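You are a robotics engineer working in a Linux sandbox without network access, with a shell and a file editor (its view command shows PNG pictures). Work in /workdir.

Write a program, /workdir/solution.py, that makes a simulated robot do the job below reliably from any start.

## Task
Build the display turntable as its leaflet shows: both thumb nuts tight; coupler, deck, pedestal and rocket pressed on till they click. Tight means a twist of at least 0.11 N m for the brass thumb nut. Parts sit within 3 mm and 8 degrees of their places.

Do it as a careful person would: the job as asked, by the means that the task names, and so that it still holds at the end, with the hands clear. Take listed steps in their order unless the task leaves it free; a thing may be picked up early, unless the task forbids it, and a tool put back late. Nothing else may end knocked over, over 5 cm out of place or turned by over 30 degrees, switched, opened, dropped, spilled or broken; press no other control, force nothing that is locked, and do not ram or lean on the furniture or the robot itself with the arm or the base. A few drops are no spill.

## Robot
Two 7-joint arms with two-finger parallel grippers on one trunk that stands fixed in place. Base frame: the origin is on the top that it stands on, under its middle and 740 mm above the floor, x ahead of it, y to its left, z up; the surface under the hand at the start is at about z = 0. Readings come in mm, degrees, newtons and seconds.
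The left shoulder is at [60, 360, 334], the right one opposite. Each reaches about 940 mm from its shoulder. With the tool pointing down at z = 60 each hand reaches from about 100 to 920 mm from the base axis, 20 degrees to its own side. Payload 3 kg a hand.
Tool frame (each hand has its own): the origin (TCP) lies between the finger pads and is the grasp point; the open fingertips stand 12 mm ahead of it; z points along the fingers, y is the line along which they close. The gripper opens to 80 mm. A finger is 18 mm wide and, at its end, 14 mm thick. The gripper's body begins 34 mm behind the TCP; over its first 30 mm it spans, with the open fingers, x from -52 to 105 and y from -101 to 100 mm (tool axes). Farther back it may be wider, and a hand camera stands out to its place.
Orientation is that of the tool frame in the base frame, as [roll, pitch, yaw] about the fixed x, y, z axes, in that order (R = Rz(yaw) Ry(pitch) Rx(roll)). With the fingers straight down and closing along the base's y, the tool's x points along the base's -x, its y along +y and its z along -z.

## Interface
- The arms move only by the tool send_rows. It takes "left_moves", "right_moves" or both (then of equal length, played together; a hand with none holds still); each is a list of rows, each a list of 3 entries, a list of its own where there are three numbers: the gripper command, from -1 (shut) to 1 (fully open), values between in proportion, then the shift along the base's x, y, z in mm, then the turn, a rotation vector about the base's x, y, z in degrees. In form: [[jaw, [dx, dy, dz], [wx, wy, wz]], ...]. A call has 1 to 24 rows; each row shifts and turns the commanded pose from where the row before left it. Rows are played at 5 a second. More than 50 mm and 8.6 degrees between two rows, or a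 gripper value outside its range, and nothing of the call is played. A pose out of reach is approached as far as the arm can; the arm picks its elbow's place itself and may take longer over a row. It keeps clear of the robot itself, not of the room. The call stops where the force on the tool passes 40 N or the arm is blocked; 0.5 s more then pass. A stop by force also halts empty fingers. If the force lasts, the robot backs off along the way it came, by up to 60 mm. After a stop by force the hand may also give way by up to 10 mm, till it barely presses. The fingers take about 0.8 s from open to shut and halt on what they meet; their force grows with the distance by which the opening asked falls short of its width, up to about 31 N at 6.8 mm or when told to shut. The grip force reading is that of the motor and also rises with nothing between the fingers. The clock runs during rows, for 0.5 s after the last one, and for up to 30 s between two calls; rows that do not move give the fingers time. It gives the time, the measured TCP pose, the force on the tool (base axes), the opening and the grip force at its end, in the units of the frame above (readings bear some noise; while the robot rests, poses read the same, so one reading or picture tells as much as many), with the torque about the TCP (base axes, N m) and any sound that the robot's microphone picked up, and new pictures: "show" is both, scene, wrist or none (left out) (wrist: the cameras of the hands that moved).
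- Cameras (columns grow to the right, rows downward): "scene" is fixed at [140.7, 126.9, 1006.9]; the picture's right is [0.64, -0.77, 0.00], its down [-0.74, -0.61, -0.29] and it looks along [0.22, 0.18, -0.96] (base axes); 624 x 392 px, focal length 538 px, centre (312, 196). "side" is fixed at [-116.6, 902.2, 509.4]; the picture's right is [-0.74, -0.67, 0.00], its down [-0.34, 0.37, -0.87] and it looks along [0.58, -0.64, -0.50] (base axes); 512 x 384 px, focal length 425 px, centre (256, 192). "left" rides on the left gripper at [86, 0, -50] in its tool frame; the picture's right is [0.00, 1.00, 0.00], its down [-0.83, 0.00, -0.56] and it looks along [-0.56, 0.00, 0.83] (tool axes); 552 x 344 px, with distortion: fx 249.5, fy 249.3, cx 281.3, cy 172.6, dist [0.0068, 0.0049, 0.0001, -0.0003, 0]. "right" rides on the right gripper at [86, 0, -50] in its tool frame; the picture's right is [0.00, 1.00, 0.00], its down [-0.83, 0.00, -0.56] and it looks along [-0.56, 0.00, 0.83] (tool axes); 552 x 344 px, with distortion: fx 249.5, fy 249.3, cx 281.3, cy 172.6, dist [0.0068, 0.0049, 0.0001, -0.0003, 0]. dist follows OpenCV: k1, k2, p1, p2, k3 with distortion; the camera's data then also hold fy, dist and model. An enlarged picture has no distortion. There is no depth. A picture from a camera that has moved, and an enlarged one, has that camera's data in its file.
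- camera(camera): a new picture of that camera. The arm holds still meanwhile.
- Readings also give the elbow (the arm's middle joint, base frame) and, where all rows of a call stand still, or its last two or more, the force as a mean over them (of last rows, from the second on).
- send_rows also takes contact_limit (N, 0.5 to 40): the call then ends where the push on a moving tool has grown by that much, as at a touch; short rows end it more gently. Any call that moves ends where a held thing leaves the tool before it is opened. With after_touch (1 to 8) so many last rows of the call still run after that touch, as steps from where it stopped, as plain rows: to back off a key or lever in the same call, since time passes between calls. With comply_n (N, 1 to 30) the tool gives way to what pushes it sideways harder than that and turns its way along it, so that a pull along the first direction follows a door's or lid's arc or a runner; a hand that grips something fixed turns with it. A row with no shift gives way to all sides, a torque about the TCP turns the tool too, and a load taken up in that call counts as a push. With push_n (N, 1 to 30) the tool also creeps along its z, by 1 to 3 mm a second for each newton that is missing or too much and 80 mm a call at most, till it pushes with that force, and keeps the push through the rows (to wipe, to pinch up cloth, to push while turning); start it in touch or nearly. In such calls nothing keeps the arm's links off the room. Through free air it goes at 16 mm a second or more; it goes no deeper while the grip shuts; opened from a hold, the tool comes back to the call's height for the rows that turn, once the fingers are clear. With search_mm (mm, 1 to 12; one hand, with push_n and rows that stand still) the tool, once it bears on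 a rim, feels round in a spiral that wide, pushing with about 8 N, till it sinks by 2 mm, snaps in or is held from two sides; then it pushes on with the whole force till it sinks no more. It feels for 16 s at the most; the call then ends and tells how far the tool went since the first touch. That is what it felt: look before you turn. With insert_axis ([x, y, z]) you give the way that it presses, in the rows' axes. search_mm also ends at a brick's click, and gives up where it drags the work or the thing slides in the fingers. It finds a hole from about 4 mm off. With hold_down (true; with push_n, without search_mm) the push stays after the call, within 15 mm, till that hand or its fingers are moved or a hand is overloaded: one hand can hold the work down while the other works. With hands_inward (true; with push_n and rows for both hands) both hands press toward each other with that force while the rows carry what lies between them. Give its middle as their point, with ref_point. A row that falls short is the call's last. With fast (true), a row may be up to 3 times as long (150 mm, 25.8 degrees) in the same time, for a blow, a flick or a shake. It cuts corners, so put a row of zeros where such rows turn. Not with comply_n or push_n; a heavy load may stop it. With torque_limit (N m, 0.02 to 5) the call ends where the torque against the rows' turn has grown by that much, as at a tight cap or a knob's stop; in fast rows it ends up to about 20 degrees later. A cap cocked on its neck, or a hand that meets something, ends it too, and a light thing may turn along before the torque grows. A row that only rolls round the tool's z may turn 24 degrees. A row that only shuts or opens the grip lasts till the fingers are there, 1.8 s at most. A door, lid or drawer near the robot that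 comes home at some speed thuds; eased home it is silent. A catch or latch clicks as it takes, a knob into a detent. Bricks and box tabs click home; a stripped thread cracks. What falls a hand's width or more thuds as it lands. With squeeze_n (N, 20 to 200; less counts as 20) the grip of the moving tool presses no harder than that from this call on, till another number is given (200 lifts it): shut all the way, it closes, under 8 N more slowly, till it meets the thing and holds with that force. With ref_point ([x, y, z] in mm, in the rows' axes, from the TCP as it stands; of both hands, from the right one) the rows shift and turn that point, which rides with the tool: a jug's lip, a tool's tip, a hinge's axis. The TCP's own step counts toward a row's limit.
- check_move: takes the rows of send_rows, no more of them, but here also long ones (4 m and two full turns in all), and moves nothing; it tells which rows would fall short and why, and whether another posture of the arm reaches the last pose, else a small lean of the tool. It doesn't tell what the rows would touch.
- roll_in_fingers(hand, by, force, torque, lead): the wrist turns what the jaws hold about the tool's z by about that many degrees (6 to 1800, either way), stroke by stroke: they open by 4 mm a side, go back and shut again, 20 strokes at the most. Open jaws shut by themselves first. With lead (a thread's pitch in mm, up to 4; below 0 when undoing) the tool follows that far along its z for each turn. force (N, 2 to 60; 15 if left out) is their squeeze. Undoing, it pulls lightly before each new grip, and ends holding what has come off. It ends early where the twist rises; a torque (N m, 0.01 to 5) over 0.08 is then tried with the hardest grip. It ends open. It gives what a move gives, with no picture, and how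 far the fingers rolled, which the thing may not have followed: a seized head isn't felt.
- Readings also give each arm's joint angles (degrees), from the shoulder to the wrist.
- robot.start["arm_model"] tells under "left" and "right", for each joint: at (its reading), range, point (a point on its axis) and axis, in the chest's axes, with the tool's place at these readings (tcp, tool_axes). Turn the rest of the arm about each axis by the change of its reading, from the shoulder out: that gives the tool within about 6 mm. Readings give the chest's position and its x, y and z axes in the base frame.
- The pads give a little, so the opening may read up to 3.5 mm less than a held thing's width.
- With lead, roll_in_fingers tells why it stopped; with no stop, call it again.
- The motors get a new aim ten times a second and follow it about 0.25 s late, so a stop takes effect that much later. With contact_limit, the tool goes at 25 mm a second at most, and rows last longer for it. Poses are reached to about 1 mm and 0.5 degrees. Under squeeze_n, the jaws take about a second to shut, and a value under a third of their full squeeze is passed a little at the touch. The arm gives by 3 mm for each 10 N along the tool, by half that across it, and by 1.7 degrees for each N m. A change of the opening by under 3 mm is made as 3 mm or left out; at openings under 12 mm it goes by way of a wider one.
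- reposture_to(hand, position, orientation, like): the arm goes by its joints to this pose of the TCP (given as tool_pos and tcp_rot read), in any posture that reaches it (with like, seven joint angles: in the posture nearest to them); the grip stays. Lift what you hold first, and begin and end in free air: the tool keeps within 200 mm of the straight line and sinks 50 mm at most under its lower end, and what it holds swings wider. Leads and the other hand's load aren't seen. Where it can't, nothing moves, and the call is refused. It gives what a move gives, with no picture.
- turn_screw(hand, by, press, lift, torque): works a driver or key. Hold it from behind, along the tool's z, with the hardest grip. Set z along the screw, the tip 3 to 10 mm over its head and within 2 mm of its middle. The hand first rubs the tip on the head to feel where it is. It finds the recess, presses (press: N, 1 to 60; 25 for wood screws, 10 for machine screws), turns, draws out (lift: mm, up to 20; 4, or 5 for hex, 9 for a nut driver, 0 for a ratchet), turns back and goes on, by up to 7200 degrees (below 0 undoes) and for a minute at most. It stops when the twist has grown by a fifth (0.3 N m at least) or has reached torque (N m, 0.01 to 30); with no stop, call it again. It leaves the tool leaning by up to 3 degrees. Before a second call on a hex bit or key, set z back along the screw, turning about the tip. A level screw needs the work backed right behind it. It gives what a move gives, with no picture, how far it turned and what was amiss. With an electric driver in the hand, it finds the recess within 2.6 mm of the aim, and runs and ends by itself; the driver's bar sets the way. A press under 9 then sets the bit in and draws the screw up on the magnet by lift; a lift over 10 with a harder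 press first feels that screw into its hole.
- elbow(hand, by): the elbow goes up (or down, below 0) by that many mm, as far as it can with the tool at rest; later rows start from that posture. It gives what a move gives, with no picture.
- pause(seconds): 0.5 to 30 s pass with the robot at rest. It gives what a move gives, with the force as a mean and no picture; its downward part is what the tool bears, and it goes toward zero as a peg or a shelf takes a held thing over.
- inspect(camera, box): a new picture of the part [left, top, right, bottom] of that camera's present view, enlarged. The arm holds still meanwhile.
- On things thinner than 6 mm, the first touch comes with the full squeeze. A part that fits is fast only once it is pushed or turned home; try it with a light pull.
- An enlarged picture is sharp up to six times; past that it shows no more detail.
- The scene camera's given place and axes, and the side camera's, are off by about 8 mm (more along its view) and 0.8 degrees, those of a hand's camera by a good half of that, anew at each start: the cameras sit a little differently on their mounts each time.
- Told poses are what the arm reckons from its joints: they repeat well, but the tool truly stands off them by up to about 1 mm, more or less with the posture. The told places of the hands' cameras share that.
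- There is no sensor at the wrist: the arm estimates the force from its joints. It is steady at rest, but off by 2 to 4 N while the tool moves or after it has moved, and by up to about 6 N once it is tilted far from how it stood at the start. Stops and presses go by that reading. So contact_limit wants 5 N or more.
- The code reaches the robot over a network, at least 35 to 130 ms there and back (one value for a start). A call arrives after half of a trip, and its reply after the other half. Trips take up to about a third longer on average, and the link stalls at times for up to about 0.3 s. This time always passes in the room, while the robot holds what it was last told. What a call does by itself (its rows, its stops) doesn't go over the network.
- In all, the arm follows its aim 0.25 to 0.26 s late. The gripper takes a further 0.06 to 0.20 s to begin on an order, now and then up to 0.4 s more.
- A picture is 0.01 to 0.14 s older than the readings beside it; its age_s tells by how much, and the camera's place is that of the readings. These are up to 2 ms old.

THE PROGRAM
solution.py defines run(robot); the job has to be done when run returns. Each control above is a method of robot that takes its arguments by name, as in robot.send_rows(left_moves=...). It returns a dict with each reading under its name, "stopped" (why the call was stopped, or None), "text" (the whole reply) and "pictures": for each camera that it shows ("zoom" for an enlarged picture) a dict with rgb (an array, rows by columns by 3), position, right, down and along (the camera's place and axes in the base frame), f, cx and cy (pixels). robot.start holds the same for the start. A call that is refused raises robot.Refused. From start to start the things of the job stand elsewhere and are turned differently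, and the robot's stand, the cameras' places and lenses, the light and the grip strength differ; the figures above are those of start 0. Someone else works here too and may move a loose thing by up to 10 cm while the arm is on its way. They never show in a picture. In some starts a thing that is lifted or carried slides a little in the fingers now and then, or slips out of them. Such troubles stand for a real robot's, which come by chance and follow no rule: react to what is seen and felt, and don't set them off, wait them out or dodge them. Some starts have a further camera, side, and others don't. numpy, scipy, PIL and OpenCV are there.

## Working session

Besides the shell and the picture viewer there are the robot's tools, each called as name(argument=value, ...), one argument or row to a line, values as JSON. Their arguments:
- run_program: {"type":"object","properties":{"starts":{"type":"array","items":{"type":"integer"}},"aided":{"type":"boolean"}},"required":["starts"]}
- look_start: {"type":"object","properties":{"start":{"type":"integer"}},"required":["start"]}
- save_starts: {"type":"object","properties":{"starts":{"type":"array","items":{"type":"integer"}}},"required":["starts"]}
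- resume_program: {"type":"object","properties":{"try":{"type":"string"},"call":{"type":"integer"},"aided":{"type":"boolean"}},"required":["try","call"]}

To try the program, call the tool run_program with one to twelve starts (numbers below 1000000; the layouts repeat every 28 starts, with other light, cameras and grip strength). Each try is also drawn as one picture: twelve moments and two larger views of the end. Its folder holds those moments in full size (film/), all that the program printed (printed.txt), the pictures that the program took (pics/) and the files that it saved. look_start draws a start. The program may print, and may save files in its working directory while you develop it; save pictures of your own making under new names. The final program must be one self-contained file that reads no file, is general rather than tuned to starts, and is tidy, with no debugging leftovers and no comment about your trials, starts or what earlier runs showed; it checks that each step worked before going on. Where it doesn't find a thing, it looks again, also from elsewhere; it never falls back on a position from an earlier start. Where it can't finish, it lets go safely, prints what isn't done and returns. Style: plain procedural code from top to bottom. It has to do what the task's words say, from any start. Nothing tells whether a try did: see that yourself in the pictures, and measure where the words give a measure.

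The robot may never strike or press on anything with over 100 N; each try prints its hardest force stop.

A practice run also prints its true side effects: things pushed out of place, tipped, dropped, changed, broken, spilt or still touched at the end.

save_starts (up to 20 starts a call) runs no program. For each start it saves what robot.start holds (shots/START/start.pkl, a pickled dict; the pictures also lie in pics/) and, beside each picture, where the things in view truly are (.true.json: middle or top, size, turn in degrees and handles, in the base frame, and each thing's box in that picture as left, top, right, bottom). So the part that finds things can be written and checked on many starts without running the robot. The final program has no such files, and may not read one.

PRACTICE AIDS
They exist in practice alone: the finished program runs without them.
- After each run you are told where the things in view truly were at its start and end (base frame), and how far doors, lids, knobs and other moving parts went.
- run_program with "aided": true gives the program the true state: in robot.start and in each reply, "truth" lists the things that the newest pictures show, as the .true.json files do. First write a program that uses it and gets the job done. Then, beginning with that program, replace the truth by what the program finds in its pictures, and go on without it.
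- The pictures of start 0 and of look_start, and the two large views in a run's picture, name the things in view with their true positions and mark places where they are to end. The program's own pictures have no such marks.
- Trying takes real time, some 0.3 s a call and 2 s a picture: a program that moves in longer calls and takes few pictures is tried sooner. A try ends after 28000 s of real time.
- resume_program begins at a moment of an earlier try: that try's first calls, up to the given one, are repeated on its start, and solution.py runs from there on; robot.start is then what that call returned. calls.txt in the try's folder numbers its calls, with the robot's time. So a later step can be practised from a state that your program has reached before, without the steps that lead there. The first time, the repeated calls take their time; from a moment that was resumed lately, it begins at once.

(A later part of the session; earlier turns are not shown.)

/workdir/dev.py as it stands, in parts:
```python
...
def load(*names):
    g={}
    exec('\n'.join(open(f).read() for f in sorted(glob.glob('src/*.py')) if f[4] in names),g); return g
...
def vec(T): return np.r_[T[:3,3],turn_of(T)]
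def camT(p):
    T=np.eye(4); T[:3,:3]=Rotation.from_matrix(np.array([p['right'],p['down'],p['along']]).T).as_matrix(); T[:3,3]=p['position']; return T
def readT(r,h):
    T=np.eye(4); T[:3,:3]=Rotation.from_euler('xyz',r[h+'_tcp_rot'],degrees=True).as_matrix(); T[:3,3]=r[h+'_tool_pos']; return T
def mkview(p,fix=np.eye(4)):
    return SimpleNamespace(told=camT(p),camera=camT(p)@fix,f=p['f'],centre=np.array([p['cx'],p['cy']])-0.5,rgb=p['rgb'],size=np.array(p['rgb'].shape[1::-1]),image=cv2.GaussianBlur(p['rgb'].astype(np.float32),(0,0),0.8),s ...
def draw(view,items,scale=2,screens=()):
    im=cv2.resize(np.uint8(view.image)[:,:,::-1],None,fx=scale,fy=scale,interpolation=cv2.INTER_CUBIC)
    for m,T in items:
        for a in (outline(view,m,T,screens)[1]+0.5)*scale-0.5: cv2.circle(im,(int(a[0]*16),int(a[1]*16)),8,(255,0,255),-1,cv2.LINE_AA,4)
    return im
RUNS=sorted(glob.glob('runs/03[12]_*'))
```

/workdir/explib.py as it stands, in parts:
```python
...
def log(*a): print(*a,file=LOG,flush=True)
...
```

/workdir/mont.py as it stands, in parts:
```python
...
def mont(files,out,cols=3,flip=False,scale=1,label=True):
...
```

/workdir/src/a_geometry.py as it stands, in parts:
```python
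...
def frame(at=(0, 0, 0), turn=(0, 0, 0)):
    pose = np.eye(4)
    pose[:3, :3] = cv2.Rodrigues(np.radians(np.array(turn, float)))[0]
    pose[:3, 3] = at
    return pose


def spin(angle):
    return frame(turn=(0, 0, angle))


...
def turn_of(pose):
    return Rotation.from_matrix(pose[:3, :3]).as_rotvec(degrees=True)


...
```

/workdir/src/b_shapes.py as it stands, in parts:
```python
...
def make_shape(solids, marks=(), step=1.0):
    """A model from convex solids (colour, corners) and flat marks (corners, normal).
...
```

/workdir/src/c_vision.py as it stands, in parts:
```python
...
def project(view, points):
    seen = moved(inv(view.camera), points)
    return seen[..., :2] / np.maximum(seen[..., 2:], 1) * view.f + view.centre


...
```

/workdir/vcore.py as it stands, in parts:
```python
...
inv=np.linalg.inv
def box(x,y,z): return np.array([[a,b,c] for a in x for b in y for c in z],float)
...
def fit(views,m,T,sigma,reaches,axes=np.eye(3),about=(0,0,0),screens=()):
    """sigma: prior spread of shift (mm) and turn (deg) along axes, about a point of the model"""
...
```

```bash
cd /workdir; cat explib.py xl.py mkx.sh; cat summ.py; python summ.py | cut -c1-330; nproc; free -g
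```

```text
import numpy as np, cv2, pickle
from scipy.spatial.transform import Rotation as Rot
S={}
def note(r):
    for k,v in r.items():
        if k!='pictures': S[k]=v
    return r
def pose(h):
    return np.array(S[h+'_tool_pos'],float), Rot.from_euler('xyz',S[h+'_tcp_rot'],degrees=True).as_matrix()
def down(yaw,pitch=0):
    # tool x toward -x at yaw 0; pitch>0 leans the fingers toward the camera side
    return Rot.from_euler('z',yaw,degrees=True).as_matrix()@np.diag([-1.,1,-1])@Rot.from_euler('y',pitch,degrees=True).as_matrix()
JAW={'left':1,'right':1}
def move(robot,h,p,R=None,jaw=None,step=45,**kw):
    p0,R0=pose(h)
    if R is None: R=R0
    if jaw is not None: JAW[h]=jaw
    d=np.array(p,float)-p0; w=Rot.from_matrix(R@R0.T).as_rotvec(degrees=True)
    n=int(max(1,np.ceil(np.linalg.norm(d)/step),np.ceil(np.linalg.norm(w)/8.4)))
    rows=[[JAW[h],(d/n).tolist(),(w/n).tolist()]]*n
    for i in range(0,n,24):
        r=note(robot.send_rows(**{h+'_moves':rows[i:i+24]},**kw))
        if r['stopped']: print('STOP',r['stopped']); break
    return r
def save(name,pic):
    cv2.imwrite(name+'.png',pic['rgb'][:,:,::-1]); pickle.dump(pic,open(name+'.pkl','wb'))
def proj(pic,P):
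    d=np.asarray(P,float)-pic['position']; z=d@pic['along']
    return np.stack([pic['cx']+pic['f']*(d@pic['right'])/z,pic['cy']+pic['f']*(d@pic['down'])/z],-1)
def zoom_at(robot,cam,pic,P,size):
    u=proj(pic,P); z=(np.asarray(P)-pic['position'])@pic['along']
    hh=size/2*pic['f']/z; hw=hh*1.6
    H,W=pic['rgb'].shape[:2]
    box=[int(max(0,u[0]-hw)),int(max(0,u[1]-hh)),int(min(W,u[0]+hw)),int(min(H,u[1]+hh))]
    return robot.inspect(camera=cam,box=box)['pictures']['zoom']
CAMP=np.array([86.,0,-50]); CAMA=np.array([-0.56,0,0.83]); CAMA/=np.linalg.norm(CAMA)
def lookpose(P,dist,yaw,pitch=0):
    R=down(yaw,pitch)
    return np.asarray(P,float)-R@(CAMP+dist*CAMA),R
LOG=open('log.txt','w')
def log(*a): print(*a,file=LOG,flush=True)
np.set_printoptions(precision=2,suppress=True,linewidth=200)
def rpy(R): return Rot.from_matrix(R).as_euler('xyz',degrees=True).tolist()
def goto(robot,h,p,R):
    p=np.asarray(p,float); q,L=postures(h,p,R,2)
    if len(q)==0: return None
    marg=np.minimum(q-RANGE[:,0],RANGE[:,1]-q).min(1)
    c=abs(q[:,2])+abs(q[:,4])+0.3*abs(q-S[h+'_joint angles']).sum(1)+30*np.maximum(0,6-marg)
    a=q[np.argmin(c)]
    try: return note(robot.reposture_to(hand=h,position=p.tolist(),orientation=rpy(R),like=a.tolist()))
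    except robot.Refused as e: log('refused',p,a,e); return None
def rec(robot,h,L,name,P=None,size=None,box=None,**kw):
    p=robot.camera(camera=h)['pictures'][h] if P is not None else None
    z=zoom_at(robot,h,p,P,size) if P is not None else robot.inspect(camera=h,box=box)['pictures']['zoom']
    z=dict(z); z['read']=dict(S); z['read'].pop('text',0); z['read'].pop('truth',0); z['hand']=h; z['name']=name; z.update(kw); L.append(z)
M0=frame((86.2,0,-50.2),(-26.8,-26.8,87.09))
FIX={'left':frame((0,0.84,-1.24))@frame((7.04,-0.31,8.13),(0.14,-0.14,0.57)),'right':frame((0,0.84,-1.24))@frame((-1.51,-3.26,-0.52),(-0.07,-0.02,0.02))}
def vec(T): return np.r_[T[:3,3],Rotation.from_matrix(T[:3,:3]).as_rotvec(degrees=True)]
def toolT(h):
    T=np.eye(4); T[:3,3],T[:3,:3]=pose(h); return T
def look(robot,h,P,size):
    cam=toolT(h)@M0@FIX[h]; c=moved(inv(cam),P); u=c[:2]/c[2]*249.5+[281.3,172.6]; hh=max(29,size/2*249.5/c[2]); hw=hh*1.6
    u=np.clip(u,[hw,hh],[552-hw,344-hh]) if hh<172 else np.array([276,172.])
    b=[int(max(0,u[0]-hw)),int(max(0,u[1]-hh)),int(min(552,u[0]+hw)),int(min(344,u[1]+hh))]
    v=mkview(robot.inspect(camera=h,box=b)['pictures']['zoom'],FIX[h]); v['tool']=v['told']@inv(M0); return v
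NP=[0]
def shot(name,v,items,screens=()):
    NP[0]+=1; cv2.imwrite('%02d_%s.png'%(NP[0],name),draw(v,items,1,screens))
def st(h='left',r=None):
    return f"{np.array(S[h+'_tool_pos'])} {S[h+'_tcp_rot']} F{S[h+'_ft_force']} M{S[h+'_moment']} w{S[h+'_opening']} g{S[h+'_grip_force']} t{S['time']}"+(' | '+extra(r) if r else '')
def extra(r): return '; '.join(l for l in r['text'].split('\n') if not l.startswith(('left','right','chest','time')) or 'hand' in l[:12])+(' STOP '+str(r['stopped']) if r['stopped'] else '')
def rows(robot,h,ds,jaw=None,**kw):
    if jaw is not None: JAW[h]=jaw
    return note(robot.send_rows(**{h+'_moves':[[JAW[h],list(map(float,d[:3])),list(map(float,d[3:])) or [0,0,0]] for d in ds]},**kw))
def locate(robot,h,name,T,size,yaw,dist=170,mid=(0,0,10),sig=(5,5,0.3,0,0,5)):
    q,R=lookpose(moved(T,mid),dist,yaw); goto(robot,h,q,R) or move(robot,h,q,R); note(robot.pause(seconds=0.5))
    v=look(robot,h,moved(T,mid),size); T,sc=fit([v],MOD[name],T,np.array(sig),[3,2,1.2,0.7,0.4,0.3],screens=[(fingers(S[h+'_opening']),v['tool'])])
    log('locate',name,vec(T),round(sc,2)); shot(name,v,[(MOD[name],T)]); return T,v
def inhand(robot,h,name,G,size,mid=(0,0,10),sig=(2,0.3,2,1,5,1)):
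    v=look(robot,h,moved(toolT(h)@G,mid),size); scr=[(fingers(S[h+'_opening']),v['tool'])]
    T,sc=fit([v],MOD[name],v['tool']@G,np.array(sig),[2.5,1.5,1,0.6,0.4,0.3],v['tool'][:3,:3],inv(G)[:3,3],scr)
    G2=inv(v['tool'])@T; log('inhand',name,'change',vec(G2@inv(G)),round(sc,2)); shot('in_'+name,v,[(MOD[name],T)],scr); return G2
def shift_to(robot,h,v,T,**kw):
    U=toolT(h); d=T[:3,3]-v['tool'][:3,3]; R=T[:3,:3]@v['tool'][:3,:3].T
    return move(robot,h,U[:3,3]+d,R@U[:3,:3],**kw)
def grab(robot,h,name,T,v,at,yaw,width,squeeze=200,pitch=0):
    W=np.eye(4); W[:3,:3]=down(yaw,pitch); W[:3,3]=moved(T,at); off=toolT(h)[:3,3]-v['tool'][:3,3]
    r=goto(robot,h,W[:3,3]+off+[0,0,90],W[:3,:3]); log('above',st(h,r),S[h+'_joint angles'])
    move(robot,h,W[:3,3]+off+[0,0,40],W[:3,:3],jaw=min(1,(width+12)/40-1)); r=move(robot,h,W[:3,3]+off,W[:3,:3],step=15,contact_limit=10); log('at',st(h,r))
    r=rows(robot,h,[[0,0,0]],jaw=-1,squeeze_n=squeeze); r=rows(robot,h,[[0,0,0]]*2); log('grab',st(h,r))
    r=move(robot,h,pose(h)[0]+[0,0,10],step=5); log('lift',st(h,r))
    r=move(robot,h,pose(h)[0]+[0,0,100],step=20); log('lift',st(h,r)); return inv(W)@T
def truthT(T,name,k=0):
    t=[t for t in T if t['name'].endswith(name)][k]; c=t['centre']; U=frame((c[0]+1,c[1]-0.6,0),(0,0,t['yaw']))
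    return U@frame((-11,0,0)) if name=='motor' else U
def carry(robot,h,name,G,PL,goal,hover,size=50,mid=(0,0,10),sig=(2,0.3,2,1,5,1)):
    W=frame((0,0,hover+45))@PL@goal@inv(G); move(robot,h,np.r_[pose(h)[0][:2],max(W[2,3]+20,pose(h)[0][2])]); goto(robot,h,W[:3,3],W[:3,:3]); note(robot.pause(seconds=0.5))
    G=inhand(robot,h,name,G,size,mid,sig)
    v=look(robot,h,moved(PL,(0,0,35)),190); scr=[(fingers(S[h+'_opening']),v['tool']),(MOD[name],v['tool']@G)]
    PL,sc=fit([v],MOD['plinth'],PL,np.array([5,5,1,0.1,0.1,3]),[3,2,1,0.6,0.4],screens=scr); log('plinth',vec(PL),round(sc,2)); shot('pl',v,[(MOD['plinth'],PL)],scr)
    r=shift_to(robot,h,v,frame((0,0,hover))@PL@goal@inv(G),step=15)
    v=look(robot,h,moved(PL@goal,(0,0,hover)),size); log('hover err',vec(inv(frame((0,0,hover))@PL@goal)@v['tool']@G),st(h,r)); shot('hover',v,[(MOD['plinth'],PL),(MOD[name],v['tool']@G)])
    return G,PL,v
def show(robot,h,name,size=70):
    cam=np.array([141.4,127.5,1019.8]); p=np.array([380,0,620.]); z=unit(cam-p)
    for a in range(0,360,45):
        x=unit(np.cross(z,[np.cos(np.radians(a)),np.sin(np.radians(a)),0])); R=np.c_[x,np.cross(z,x),z]
        p0,R0=pose(h); move(robot,h,np.r_[p0[:2],250])
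        if goto(robot,h,p,R): break
    pic=robot.camera(camera='scene')['pictures']['scene']
    save('under_'+name,zoom_at(robot,'scene',pic,p+15*z,size+90))
    goto(robot,h,np.array([330,50,250.]),down(60))
def plinth_guess(): return frame((291.4,119.1,0),(0,0,-89.9))
#!/bin/bash
(cat explib.py; sed '/^if __name__/,$d' ik.py; cat vcore.py models.py xl.py; cat $1) > solution.py
import json,pickle,glob,numpy as np
for s in range(28):
    d=pickle.load(open(f'shots/{s}/start.pkl','rb'))
    th={}
    for f in sorted(glob.glob(f'shots/{s}/pics/*.true.json')):
        for t in json.load(open(f))['things']:
            th[(t['name'],tuple(t['centre']))]=t
    print('---',s,[c for c in ('scene','side','left','right') if c in d['pictures']], 'L',d['left_tool_pos'],'R',d['right_tool_pos'],'cam',d['pictures']['scene']['position'], d['chest position'])
    print('   ', '; '.join(f"{k[0].split()[-1]} {int(k[1][0])},{int(k[1][1])},{int(k[1][2])} y{int(t.get('yaw',999))}"+(f" t{t['tilt']}" if t.get('tilt') else '') for k,t in sorted(th.items())))
--- 0 ['scene', 'side', 'left', 'right'] L [437.1, 509.9, 321.3] R [556.9, 84.1, 325.1] cam [ 140.7  126.9 1006.9] [-0.1, 0.1, 334.1]
    nut 338,487,7 y136; nut 448,423,7 y-144; coupler 150,502,13 y68; rocket 523,-1,13 y60 t95; spacer 469,551,10 y31; spacer 475,484,10 y-8; rack 390,475,7 y-90; post 450,336,21 y97; post 462,281,21 y-166; post 493,404,21 y-63; post 517,515,21 y80; deck 353,38,10 y-80; pedestal 473,229,21 y-166; plinth 332,261,28 y-92; motor 295
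--- 1 ['scene', 'side', 'left', 'right'] L [456.6, 492.4, 335.0] R [577.3, 11.2, 266.0] cam [ 323.3   35.7 1033.7] [-0.1, 0.1, 334.1]
    nut 129,459,7 y-44; nut 444,594,7 y-151; coupler 297,649,13 y22; rocket 469,92,15 y92 t102; spacer 182,264,10 y-3; spacer 492,605,10 y16; post 172,583,21 y-20; post 211,479,21 y44; post 420,490,21 y-11; post 496,426,21 y149; deck 286,149,10 y-82; pedestal 581,152,21 y-65; plinth 346,360,28 y-87; motor 301,520,18 y-101; plug 
--- 2 ['scene', 'side', 'left', 'right'] L [452.1, 522.5, 337.0] R [557.1, 53.5, 344.3] cam [ 305.7  131.3 1004.9] [-0.2, -0.0, 334.1]
    nut 390,449,7 y155; nut 447,426,7 y21; coupler 104,487,13 y44; rocket 429,73,13 y-124 t95; spacer 411,365,10 y105; spacer 425,541,10 y5; rack 340,525,7 y-90; post 301,595,21 y-88; post 410,321,21 y1; post 463,302,21 y-25; post 469,560,21 y65; deck 206,89,10 y-93; pedestal 422,221,21 y-93; plinth 279,314,28 y-95; motor 245,46
--- 3 ['scene', 'side', 'left', 'right'] L [349.2, 527.8, 282.9] R [614.2, 13.6, 328.8] cam [ 1.1200e+02 -2.0000e-01  1.0473e+03] [0.0, -0.1, 333.9]
    nut 468,237,7 y47; nut 472,283,7 y111; coupler 259,559,13 y87; rocket 541,-22,15 y139 t102; spacer 265,475,10 y-80; spacer 401,384,10 y135; rack 390,475,7 y-90; post 197,283,21 y-55; post 461,337,21 y26; post 486,420,21 y65; post 525,529,21 y131; deck 225,57,10 y-80; pedestal 462,82,21 y107; plinth 339,262,28 y-92; motor 185
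--- 4 ['scene', 'side', 'left', 'right'] L [367.3, 562.6, 293.4] R [637.2, 19.5, 351.9] cam [ 450.1  222.8 1039.8] [0.0, 0.0, 334.0]
    nut 444,538,7 y-148; nut 490,406,7 y-48; coupler 122,503,13 y86; rocket 452,96,15 y-167 t102; spacer 263,504,10 y160; spacer 493,262,10 y-115; rack 390,475,7 y-90; post 326,509,21 y-53; post 442,493,21 y-65; post 504,316,21 y143; post 518,524,21 y-74; deck 260,44,10 y104; pedestal 475,190,21 y-64; plinth 314,257,28 y-96; mot
--- 5 ['scene', 'side', 'left', 'right'] L [417.4, 445.4, 355.2] R [485.1, 2.1, 290.5] cam [  90.6  120.9 1003.7] [0.1, -0.0, 334.0]
    nut 293,397,7 y43; nut 412,172,7 y41; coupler 200,377,13 y-140; rocket 357,-62,15 y-93 t102; spacer 216,264,10 y44; spacer 395,403,10 y50; rack 340,325,7 y-90; post 271,274,21 y3; post 387,286,21 y141; post 430,299,21 y45; post 438,113,21 y-11; deck 165,-98,10 y-70; pedestal 427,7,21 y90; plinth 290,120,28 y-90; motor 130,14
--- 6 ['scene', 'side', 'left', 'right'] L [438.4, 508.6, 320.4] R [485.1, 1.4, 327.1] cam [ 50.9 923.7 677.8] [0.1, -0.1, 333.9]
    nut 392,270,7 y13; nut 397,318,7 y133; coupler 205,431,13 y-98; rocket 484,-155,15 y-149 t102; spacer 145,206,10 y-98; spacer 430,140,10 y41; rack 340,325,7 y-90; post 329,-35,21 y41; post 384,376,21 y-111; post 478,412,21 y-146; post 550,388,21 y-60; deck 201,-98,10 y-10; pedestal 122,49,21 y-26; plinth 300,118,28 y-92; mot
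--- 7 ['scene', 'side', 'left', 'right'] L [478.6, 470.7, 302.2] R [616.2, -14.5, 293.0] cam [ 50.6 176.7 964.7] [-0.1, -0.2, 334.1]
    nut 427,-30,7 y-96; nut 439,179,7 y12; coupler 212,365,13 y-50; rocket 407,-156,15 y95 t102; spacer 418,269,10 y96; spacer 440,327,10 y126; rack 340,325,7 y-90; post 386,410,21 y-13; post 389,294,21 y-90; post 407,102,21 y-153; post 451,113,21 y23; deck 267,-112,10 y-101; pedestal 429,41,21 y-141; plinth 290,120,28 y-90; mot
--- 8 ['scene', 'side', 'left', 'right'] L [490.8, 457.6, 274.3] R [630.7, -41.9, 246.4] cam [152.2  26.2 958.8] [-0.0, 0.1, 334.0]
    nut 360,294,7 y-68; nut 487,371,7 y-151; coupler 297,447,13 y-81; rocket 480,65,15 y156 t102; spacer 437,220,10 y47; spacer 468,305,10 y-141; rack 390,375,7 y-90; post 169,402,21 y82; post 460,269,21 y-141; post 483,201,21 y43; post 556,443,21 y-93; deck 243,-46,10 y-10; pedestal 401,-80,21 y-78; plinth 314,158,28 y-87; moto
--- 9 ['scene', 'side', 'left', 'right'] L [68.2, 779.8, 319.1] R [527.5, 100.7, 267.5] cam [ 393.6 1122.9  748.9] [-0.0, 0.0, 334.0]
    nut 154,550,7 y176; nut 255,679,7 y-40; coupler 92,657,13 y159; rocket 422,139,13 y109 t95; spacer 420,556,10 y71; spacer 461,632,10 y-26; post 119,483,21 y-92; post 314,280,21 y46; post 449,506,21 y138; post 525,662,21 y172; deck 161,201,10 y-106; pedestal 356,212,21 y81; plinth 290,420,28 y-90; motor 252,587,18 y-89; plug 
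--- 10 ['scene', 'side', 'left', 'right'] L [424.6, 500.6, 284.0] R [554.3, 81.1, 352.6] cam [  95.6  178.2 1035.3] [-0.1, 0.0, 333.9]
    nut 190,161,7 y-111; nut 518,429,7 y119; coupler 183,453,13 y-167; rocket 592,-126,15 y169 t102; spacer 462,457,10 y-115; spacer 470,285,18 y-57; rack 477,338,7 y-113; post 309,304,21 y-133; post 351,378,21 y-117; post 401,388,21 y-105; post 490,111,21 y81; deck 267,-50,10 y19; pedestal 477,221,21 y1; plinth 340,170,28 y-90;
--- 11 ['scene', 'side', 'left', 'right'] L [451.9, 496.8, 336.1] R [529.1, 28.3, 259.9] cam [ 61.1 183.4 981.1] [0.1, -0.1, 334.0]
    nut 398,314,9 y81 t90; nut 550,446,7 y136; coupler 212,387,13 y-136; rocket 483,-83,44 y-30; spacer 290,332,10 y-142; spacer 509,385,10 y73; post 292,292,21 y45; post 458,374,21 y-173; post 501,326,21 y-85; post 607,368,21 y-178; deck 317,-47,10 y-84; pedestal 459,117,21 y58; plinth 264,164,28 y-178; motor 434,228,18 y142; l
--- 12 ['scene', 'side', 'left', 'right'] L [68.4, 779.5, 272.5] R [505.4, 92.8, 324.4] cam [ 484.1  586.3 1071.3] [-0.1, -0.2, 334.0]
    nut 461,384,7 y1; nut 481,466,7 y-27; coupler 306,745,13 y61; rocket 532,186,15 y-151 t102; spacer 409,315,10 y-86; spacer 525,708,10 y163; post 97,703,21 y-18; post 172,554,21 y-17; post 201,687,21 y137; post 490,558,21 y16; deck 226,254,10 y-19; pedestal 478,297,21 y-83; plinth 333,473,28 y-85; motor 325,623,18 y0; plug 48
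--- 13 ['scene', 'side', 'left', 'right'] L [391.7, 474.4, 296.5] R [483.8, 35.4, 263.9] cam [-191.4 -265.3  825.3] [0.0, -0.1, 333.9]
    nut 503,237,7 y-53; nut 503,300,7 y-172; coupler 189,464,13 y-153; rocket 470,-105,15 y39 t102; spacer 267,413,10 y-109; spacer 431,293,10 y-140; rack 390,375,7 y-90; post 208,234,21 y71; post 233,299,21 y-21; post 472,366,21 y95; post 477,125,21 y-60; deck 289,-38,10 y-97; pedestal 483,33,21 y-88; plinth 340,170,28 y-90; mo
--- 14 ['scene', 'side', 'left', 'right'] L [456.9, 470.8, 317.0] R [556.7, -0.3, 304.4] cam [ 30.3 664.1 862.6] [0.0, -0.1, 333.9]
    nut 330,316,9 y90 t90; nut 455,200,7 y62; coupler 242,372,13 y-1; rocket 429,-129,15 y114 t102; spacer 415,74,10 y-175; spacer 456,299,10 y152; rack 355,334,7 y-89; post 131,216,21 y61; post 323,244,21 y-25; post 396,299,21 y-171; post 426,137,21 y-16; deck 257,-76,10 y-175; pedestal 407,-30,21 y-70; plinth 292,118,28 y-88; 
--- 15 ['scene', 'side', 'left', 'right'] L [538.0, 407.8, 268.4] R [558.3, -33.0, 304.0] cam [ 153.7   76.1 1040. ] [-0.1, -0.0, 334.0]
    nut 159,265,7 y116; nut 404,304,7 y-115; coupler 193,364,13 y-9; rocket 415,-141,15 y55 t102; spacer 358,23,10 y-157; spacer 444,146,10 y-66; rack 340,325,7 y-90; post 374,128,21 y-74; post 398,229,21 y-55; post 439,42,21 y8; post 458,372,21 y40; deck 248,-108,10 y-76; pedestal 539,-141,21 y-77; plinth 232,112,28 y5; motor 2
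--- 16 ['scene', 'side', 'left', 'right'] L [447.2, 500.6, 310.6] R [530.5, 65.9, 272.7] cam [  24.7   84.5 1015.3] [-0.1, -0.1, 333.9]
    nut 476,342,7 y-31; nut 484,410,7 y145; coupler 174,472,13 y-71; rocket 538,-132,15 y77 t102; spacer 321,296,10 y36; spacer 545,436,10 y-68; rack 390,375,7 y-90; post 434,314,21 y67; post 434,389,21 y-86; post 471,131,21 y53; post 480,446,21 y-174; deck 284,-60,10 y-99; pedestal 482,204,21 y-53; plinth 340,170,28 y-90; motor
--- 17 ['scene', 'side', 'left', 'right'] L [327.5, 442.3, 336.6] R [558.7, 25.6, 341.4] cam [ 571.2  491.  1453.6] [-0.0, 0.0, 334.0]
    nut 135,688,7 y-48; nut 464,428,7 y-38; coupler 246,744,13 y-170; rocket 493,195,15 y-99 t102; spacer 501,456,10 y-138; spacer 572,732,10 y-17; post 400,577,21 y59; post 458,725,21 y6; post 464,555,21 y-8; post 489,498,21 y-154; deck 302,257,10 y-96; pedestal 437,288,21 y-77; plinth 312,452,28 y-89; motor 286,633,18 y-106; p
--- 18 ['scene', 'side', 'left', 'right'] L [356.0, 552.1, 273.7] R [602.6, 30.2, 320.6] cam [ 12.7 -63.2 980. ] [-0.1, -0.0, 334.0]
    nut 158,128,7 y132; nut 414,90,7 y-18; coupler 216,395,13 y-137; rocket 424,-115,15 y107 t102; spacer 453,103,10 y111; spacer 508,382,10 y21; rack 340,325,7 y-90; post 157,196,21 y-61; post 297,380,21 y-65; post 390,254,21 y-45; post 450,191,21 y-77; deck 187,-104,10 y-81; pedestal 147,49,21 y11; plinth 290,120,28 y-90; moto
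--- 19 ['scene', 'side', 'left', 'right'] L [365.4, 433.7, 317.8] R [484.2, 33.7, 289.3] cam [ 553.4  490.8 1021.7] [0.2, 0.0, 333.8]
    lead 373,-22,3 y999; nut 192,298,7 y1; nut 455,263,7 y1; coupler 154,631,13 y65; rocket 537,68,15 y64 t102; spacer 429,623,10 y-153; spacer 475,322,10 y98; post 249,570,21 y35; post 433,566,21 y31; post 484,479,21 y-143; post 489,378,21 y-19; deck 272,175,10 y-86; pedestal 431,188,21 y62; plinth 340,370,28 y-90; motor 184,48
--- 20 ['scene', 'side', 'left', 'right'] L [328.7, 488.7, 291.0] R [535.5, 105.5, 253.3] cam [ 35.1 221.4 946.5] [0.2, 0.1, 333.9]
    nut 383,295,9 y-175 t90; nut 451,315,7 y4; coupler 193,361,13 y119; rocket 406,-69,15 y81 t102; spacer 465,397,10 y-137; spacer 489,348,10 y45; rack 390,375,7 y-90; post 437,357,21 y-120; post 483,441,21 y41; post 491,118,21 y119; post 561,428,21 y-45; deck 196,-49,10 y0; pedestal 461,225,21 y-172; plinth 320,164,28 y-94; mo
--- 21 ['scene', 'side', 'left', 'right'] L [426.7, 542.2, 302.1] R [555.7, 63.0, 347.7] cam [156.8 231.  980.2] [0.0, -0.0, 333.7]
    nut 233,336,7 y-17; nut 469,192,7 y-34; coupler 180,424,13 y-113; rocket 426,-22,15 y-52 t102; spacer 313,379,10 y169; spacer 389,46,10 y-134; rack 390,375,7 y-90; post 375,290,21 y164; post 444,441,21 y-137; post 471,308,21 y106; post 481,352,21 y70; deck 238,-31,10 y95; pedestal 478,70,21 y-64; plinth 340,170,28 y-90; moto
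--- 22 ['scene', 'side', 'left', 'right'] L [406.2, 505.8, 283.6] R [694.4, -360.3, 283.1] cam [  85.6  106.  1124.2] [0.2, 0.1, 333.9]
    nut 477,328,7 y-48; nut 491,140,7 y-98; coupler 479,463,13 y-93; rocket 429,-14,15 y99 t102; spacer 342,332,10 y-166; spacer 501,212,10 y-48; rack 390,375,7 y-90; post 160,313,21 y178; post 454,369,21 y165; post 457,235,21 y3; post 497,248,21 y141; deck 155,-8,10 y86; pedestal 285,-101,21 y23; plinth 339,192,28 y-88; motor 3
--- 23 ['scene', 'side', 'left', 'right'] L [441.7, 536.7, 324.4] R [611.0, 40.9, 352.5] cam [ 52.8 -35.3 986.7] [0.1, -0.1, 334.0]
    nut 182,236,7 y-150; nut 486,376,7 y98; coupler 309,428,13 y161; rocket 477,106,15 y47 t102; spacer 438,313,10 y0; spacer 478,343,10 y4; rack 390,375,7 y-90; post 214,388,21 y-110; post 466,-54,21 y112; post 472,262,21 y-44; post 498,201,21 y86; deck 283,-62,10 y-101; pedestal 456,-127,21 y-91; plinth 340,170,28 y-90; motor 
--- 24 ['scene', 'side', 'left', 'right'] L [438.5, 494.3, 335.4] R [668.7, 2.5, 297.8] cam [125.4 809.7 794.5] [-0.1, 0.0, 333.9]
    nut 161,229,7 y61; nut 460,317,7 y101; coupler 285,464,13 y54; rocket 522,-142,15 y100 t102; spacer 495,144,10 y132; spacer 513,375,10 y-24; rack 390,375,7 y-90; post 418,51,21 y23; post 468,253,21 y103; post 487,188,21 y37; post 510,241,21 y-100; deck 245,-43,10 y88; pedestal 379,-51,21 y-24; plinth 340,170,28 y-90; motor 2
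--- 25 ['scene', 'side', 'left', 'right'] L [347.8, 535.2, 309.7] R [575.9, 58.8, 288.5] cam [ 434.3  615.3 1062.5] [-0.0, 0.1, 333.9]
    nut 438,623,7 y126; nut 485,356,7 y-53; coupler 156,715,13 y92; rocket 457,207,44 y-77; spacer 207,603,10 y58; spacer 491,647,10 y144; post 125,620,21 y33; post 467,463,21 y15; post 477,733,21 y37; post 487,580,21 y163; deck 307,240,10 y-93; pedestal 547,162,21 y-66; plinth 344,468,28 y-91; motor 319,616,18 y-92; plug 482,-1
--- 26 ['scene', 'side', 'left', 'right'] L [455.2, 432.9, 336.5] R [485.3, -0.8, 257.9] cam [ 141.4  127.5 1019.8] [0.1, 0.3, 334.0]
    nut 364,1,7 y-84; nut 426,332,7 y-22; coupler 229,405,13 y-153; rocket 419,-149,15 y-7 t102; spacer 385,270,10 y-149; spacer 426,386,10 y93; rack 340,325,7 y-90; post 378,379,21 y-93; post 411,74,21 y-83; post 422,168,21 y-78; post 445,37,21 y-68; deck 211,-76,10 y93; pedestal 391,-66,21 y81; plinth 290,120,28 y-90; motor 20
--- 27 ['scene', 'side', 'left', 'right'] L [369.5, 560.8, 258.9] R [485.1, 12.4, 335.5] cam [  31.7   -9.5 1009.3] [-0.1, -0.2, 333.9]
    nut 273,331,7 y-161; nut 436,214,7 y-41; coupler 223,417,13 y62; rocket 434,148,15 y21 t102; spacer 292,239,10 y47; spacer 418,20,10 y82; rack 340,325,7 y-90; post 289,285,21 y73; post 386,254,21 y131; post 411,86,21 y170; post 420,354,21 y-14; deck 273,-104,10 y-72; pedestal 440,-39,21 y48; plinth 290,120,28 y-90; motor 193
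2
               total        used        free      shared  buff/cache   available
Mem:               3           0           3           0           0           3
Swap:              0           0           0
```

```bash
cd /workdir; cat > t12.py <<'E'
from dev import *; from mont import mont
ims=[]
for r in RUNS[:3]:
    D=pickle.load(open(r+'/L.pkl','rb')); L=D['L']
    ims+=[p['rgb'][:,:,::-1] for p in L if p['name']=='plinth'][:1]+[p['rgb'][:,:,::-1] for p in L if p['name']=='finger'][-1:]+[p['rgb'][:,:,::-1] for p in L if p['name']=='wide'][2:3]
    print(r,[ (p['name'],p['rgb'].shape) for p in L][-3:])
mont(ims,'v/a.png',3,True)
E
python t12.py; cat mont.py
```

```text
runs/031_start28 [('z3', (347, 552, 3)), ('plinth', (347, 552, 3)), ('finger', (347, 552, 3))]
runs/031_start29 [('z3', (347, 552, 3)), ('plinth', (347, 552, 3)), ('finger', (347, 552, 3))]
runs/031_start30 [('z3', (347, 552, 3)), ('z3', (347, 552, 3)), ('z3', (347, 552, 3))]
import cv2,sys,numpy as np,glob
def mont(files,out,cols=3,flip=False,scale=1,label=True):
    ims=[]
    for f in files:
        im=cv2.imread(f) if isinstance(f,str) else f
        if flip: im=im[::-1,::-1].copy()
        if scale!=1: im=cv2.resize(im,None,fx=scale,fy=scale,interpolation=cv2.INTER_CUBIC if scale>1 else cv2.INTER_AREA)
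        if label and isinstance(f,str): cv2.putText(im,f.split('/')[-1][:-4],(3,14),0,0.45,(0,0,255),1)
        ims.append(im)
    H=max(i.shape[0] for i in ims); W=max(i.shape[1] for i in ims)
    rows=(len(ims)+cols-1)//cols
    M=np.zeros((rows*H,cols*W,3),np.uint8)
    for k,im in enumerate(ims): M[k//cols*H:k//cols*H+im.shape[0],k%cols*W:k%cols*W+im.shape[1]]=im
    cv2.imwrite(out,M)
if __name__=='__main__':
    a=sys.argv[1:]; flip='-f' in a; a=[x for x in a if x!='-f']
    sc=1
    if '-s' in a: i=a.index('-s'); sc=float(a[i+1]); a=a[:i]+a[i+2:]
    mont(a[2:],a[0],int(a[1]),flip,sc)
```

View /workdir/v/a.png

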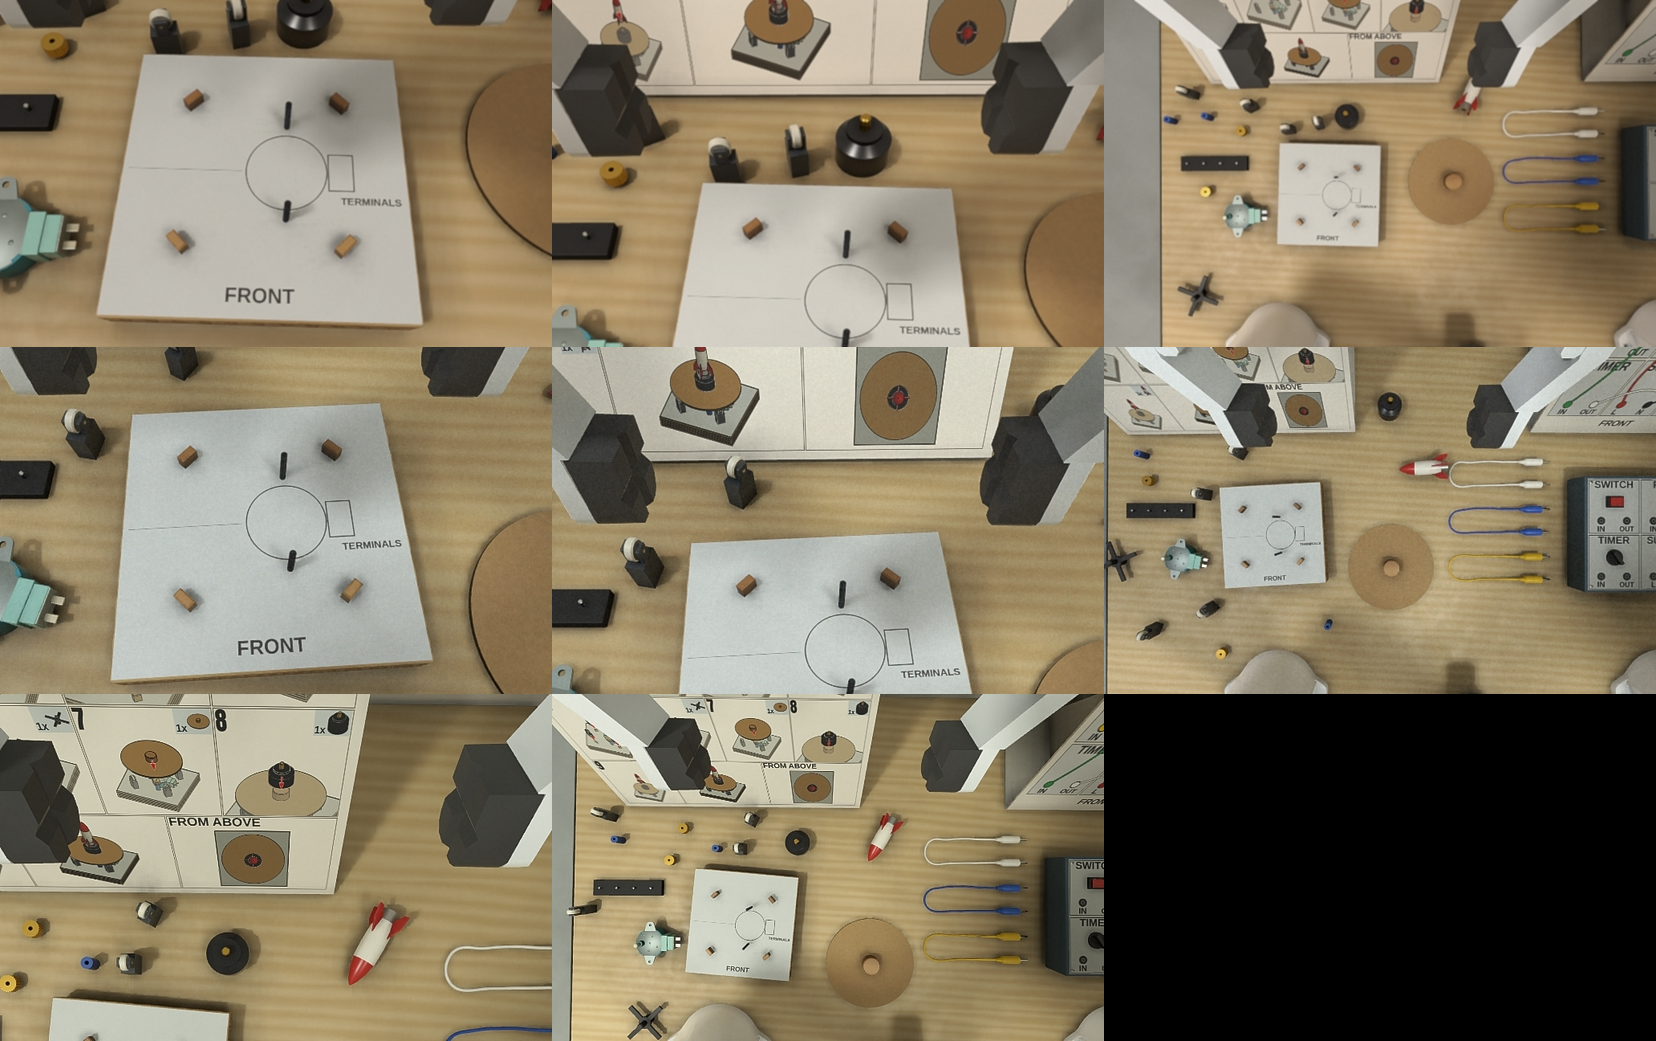

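```bash
cd /workdir; cat > t11.py <<'E'
from dev import *; from mont import mont
import itertools
def fing(w):
    lines=[((3,10.8),(8.5,10.8)),((9.55,7),(9.55,-5)),((14.35,6),(14.35,-4))]
    return make_shape([(None,box((0,1),(0,1),(-101,-100)))],[(np.array([(8.75,s*(w/2+y),z) for y,z in l]),np.array([1.,0,0])) for l in lines for s in (1,-1)],0.4)
def search(v,w):
    pairs=[((y,9.9),(y,11.9)) for y in np.linspace(3,8.5,6)]+[((8.8,z),(10.3,z)) for z in np.linspace(-5,7,6)]+[((6,z),(13,z)) for z in np.linspace(-4,6,3)]
    pts=np.array([[(8.75,s*(w/2+y),z) for y,z in pair] for pair in pairs for s in (1,-1)])
    sh=np.array(list(itertools.product(np.arange(-10,10.1,0.5),repeat=3)))
    px=np.int32(np.clip(project(v,pts+sh[:,None,None])+0.5,0,v.size-1)); b=np.log(v.image.mean(2)+6)[px[...,1],px[...,0]]
    sc=np.clip(b[...,1]-b[...,0],-0.6,0.6).mean(1)/0.6; k=sc.argmax()
    return sh[k],sc[k],sc[norm(sh-sh[k],axis=1)>2.5].max()
out={}; ims=[]
for r in RUNS:
    D=pickle.load(open(r+'/L.pkl','rb')); L=D['L']; Mt=inv(readT(D['now'],'left'))@camT(D['start']['left'])
    F=[p for p in L if p['name']=='finger']; w=F[0]['read']['left_opening']; m=fing(w); res=[]
    for p in F:
        v=mkview(p); v.camera=Mt; t0=time.time()
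        d,s1,s2=search(v,w); T,sc=fit([v],m,frame(d),np.array([1,1,1,0,0,0.5]),1,about=(0,0,0)); res.append((d,round(s1,2),round(s2,2),vec(T)[:3],round(sc,2)))
    ims.append(draw(v,[(m,T)],0.7))
    M=inv(T)@Mt; fv=v; P=[p for p in L if p['name']=='plinth']; t=[t for t in D['truth'] if 'plinth' in t['name']][0]
    msg=''
    if P:
        pv=mkview(P[0]); tool=pv.told@inv(Mt); PL=frame((*t['centre'][:2],0),(0,0,t['yaw']))
        for it in range(2):
            pv.camera=tool@M
            PL,s1=fit([pv],SHAPES['plinth'],PL,np.array([6,6,3,1,1,2]),6)
            tilt=turn_of(PL@inv(spin(np.degrees(np.arctan2(PL[1,0],PL[0,0])))))
            C=frame(pv.camera[:3,3],-tilt)@frame(-pv.camera[:3,3]); M=inv(tool)@C@pv.camera; PL=C@PL
            fv.camera=M; T,sc=fit([fv],m,np.eye(4),np.array([3,3,3,0,0,1]),1.5,about=(0,0,0)); M=inv(T)@M
        msg=f"plinth {vec(PL)[:3]-[*t['centre'][:2],0]} {vec(PL)[5]-t['yaw']:.1f} {s1:.2f} {sc:.2f}"
    print(r[-2:],*res[-1],'|',*res[0][1:],msg); out[r]=inv(Mt)@M
pickle.dump(out,open('fix031.pkl','wb')); mont(ims,'v/a.png',4,True)
E
time python t11.py
```

```text
28 [-3.   2.   0.5] 1.0 0.83 [-2.28  2.   -0.44] 1.0 | 0.98 0.8 [-2.37  1.94 -0.34] 1.0 plinth [-0.34 -0.51 -0.11] -0.1 0.95 1.00
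29 [-1.   2.5  4. ] 0.97 0.84 [-0.64  2.34  3.51] 0.98 | 0.93 0.79 [-0.72  2.32  3.6 ] 0.99 plinth [ 0.18 -1.01 -0.69] 0.4 0.97 0.99
30 [ 0.  -2.   1.5] 0.83 0.74 [-0.48 -1.95  2.44] 0.57 | 0.83 0.74 [-0.48 -1.95  2.44] 0.57 
31 [-1.  -0.5 -9. ] 0.69 0.66 [-1.41 -0.94 -7.88] 0.99 | 0.87 0.7 [-1.48 -0.89 -7.53] 0.94 plinth [-2.31  0.3  -0.4 ] 0.0 0.84 1.00
34 [-3.5  0.5  4.5] 1.0 0.94 [-2.43  0.53  3.24] 0.99 | 0.9 0.76 [-2.51  0.48  3.29] 0.95 plinth [-0.16  0.63 -0.34] 0.2 0.98 0.99
36 [-1.  -3.5 -6.5] 0.8 0.72 [-0.2  -3.51 -6.92] 1.0 | 0.8 0.73 [-0.29 -3.57 -6.83] 0.88 plinth [ 0.45  0.02 -0.29] -0.1 0.96 0.99
37 [-4.  -0.5 -2. ] 0.98 0.85 [-3.03 -0.3  -3.01] 0.96 | 0.98 0.85 [-3.03 -0.3  -3.01] 0.96 
38 [ -3.5  -3.  -10. ] 0.77 0.71 [ -3.51  -2.53 -10.51] 0.92 | 0.76 0.73 [ -3.51  -2.59 -10.49] 0.91 plinth [-0.76 -0.28  0.37] 0.1 0.96 0.92
39 [-1.   3.5 -3.5] 0.84 0.75 [-0.1   3.57 -4.32] 1.0 | 0.82 0.76 [-0.18  3.55 -4.28] 0.99 plinth [ 0.13  0.19 -0.21] -0.5 0.98 1.00
40 [ 1.  4. -2.] 0.72 0.64 [ 1.22  3.66 -2.48] 0.98 | 0.82 0.75 [ 1.14  3.56 -2.5 ] 1.0 plinth [ 0.56  0.44 -0.35] -0.3 0.97 0.98
42 [5.  7.5 3.5] 0.67 0.61 [5.66 7.04 3.32] 0.43 | 0.5 0.49 [-8.51 -3.02 -5.83] 0.33 plinth [ 4.37 -9.42  5.05] -0.5 0.49 0.26
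43 [-5.   0.   5.5] 1.0 0.93 [-4.27 -0.03  4.42] 1.0 | 0.86 0.69 [-4.24 -0.05  4.36] 0.98 plinth [ 1.22  0.33 -0.51] 0.1 0.96 1.00
45 [ 1.   0.5 -3.5] 0.86 0.71 [ 1.61  0.15 -3.03] 1.0 | 1.0 0.8 [ 1.5   0.24 -2.69] 1.0 plinth [ 0.44  0.24 -0.02] 0.1 0.97 1.00
48 [0. 0. 5.] 0.99 0.93 [ 0.78 -0.03  3.95] 0.99 | 1.0 0.91 [ 0.68 -0.07  4.1 ] 0.99 plinth [ 0.46 -0.68 -0.16] 0.2 0.96 0.99
50 [-4.   3.5  1. ] 0.8 0.71 [-2.95  3.25  0.53] 0.97 | 0.94 0.79 [-3.04  3.07  0.84] 1.0 plinth [-0.05  0.05 -0.05] -0.6 0.97 0.95
53 [-0.5  4.  -5. ] 0.7 0.7 [-0.5   4.44 -4.99] 0.84 | 0.71 0.7 [-3.53  2.75 -2.89] 0.7 plinth [-1.78  1.71  2.67] 0.1 0.97 1.00
real	0m19.473s
user	0m15.956s
sys	0m3.128s
```

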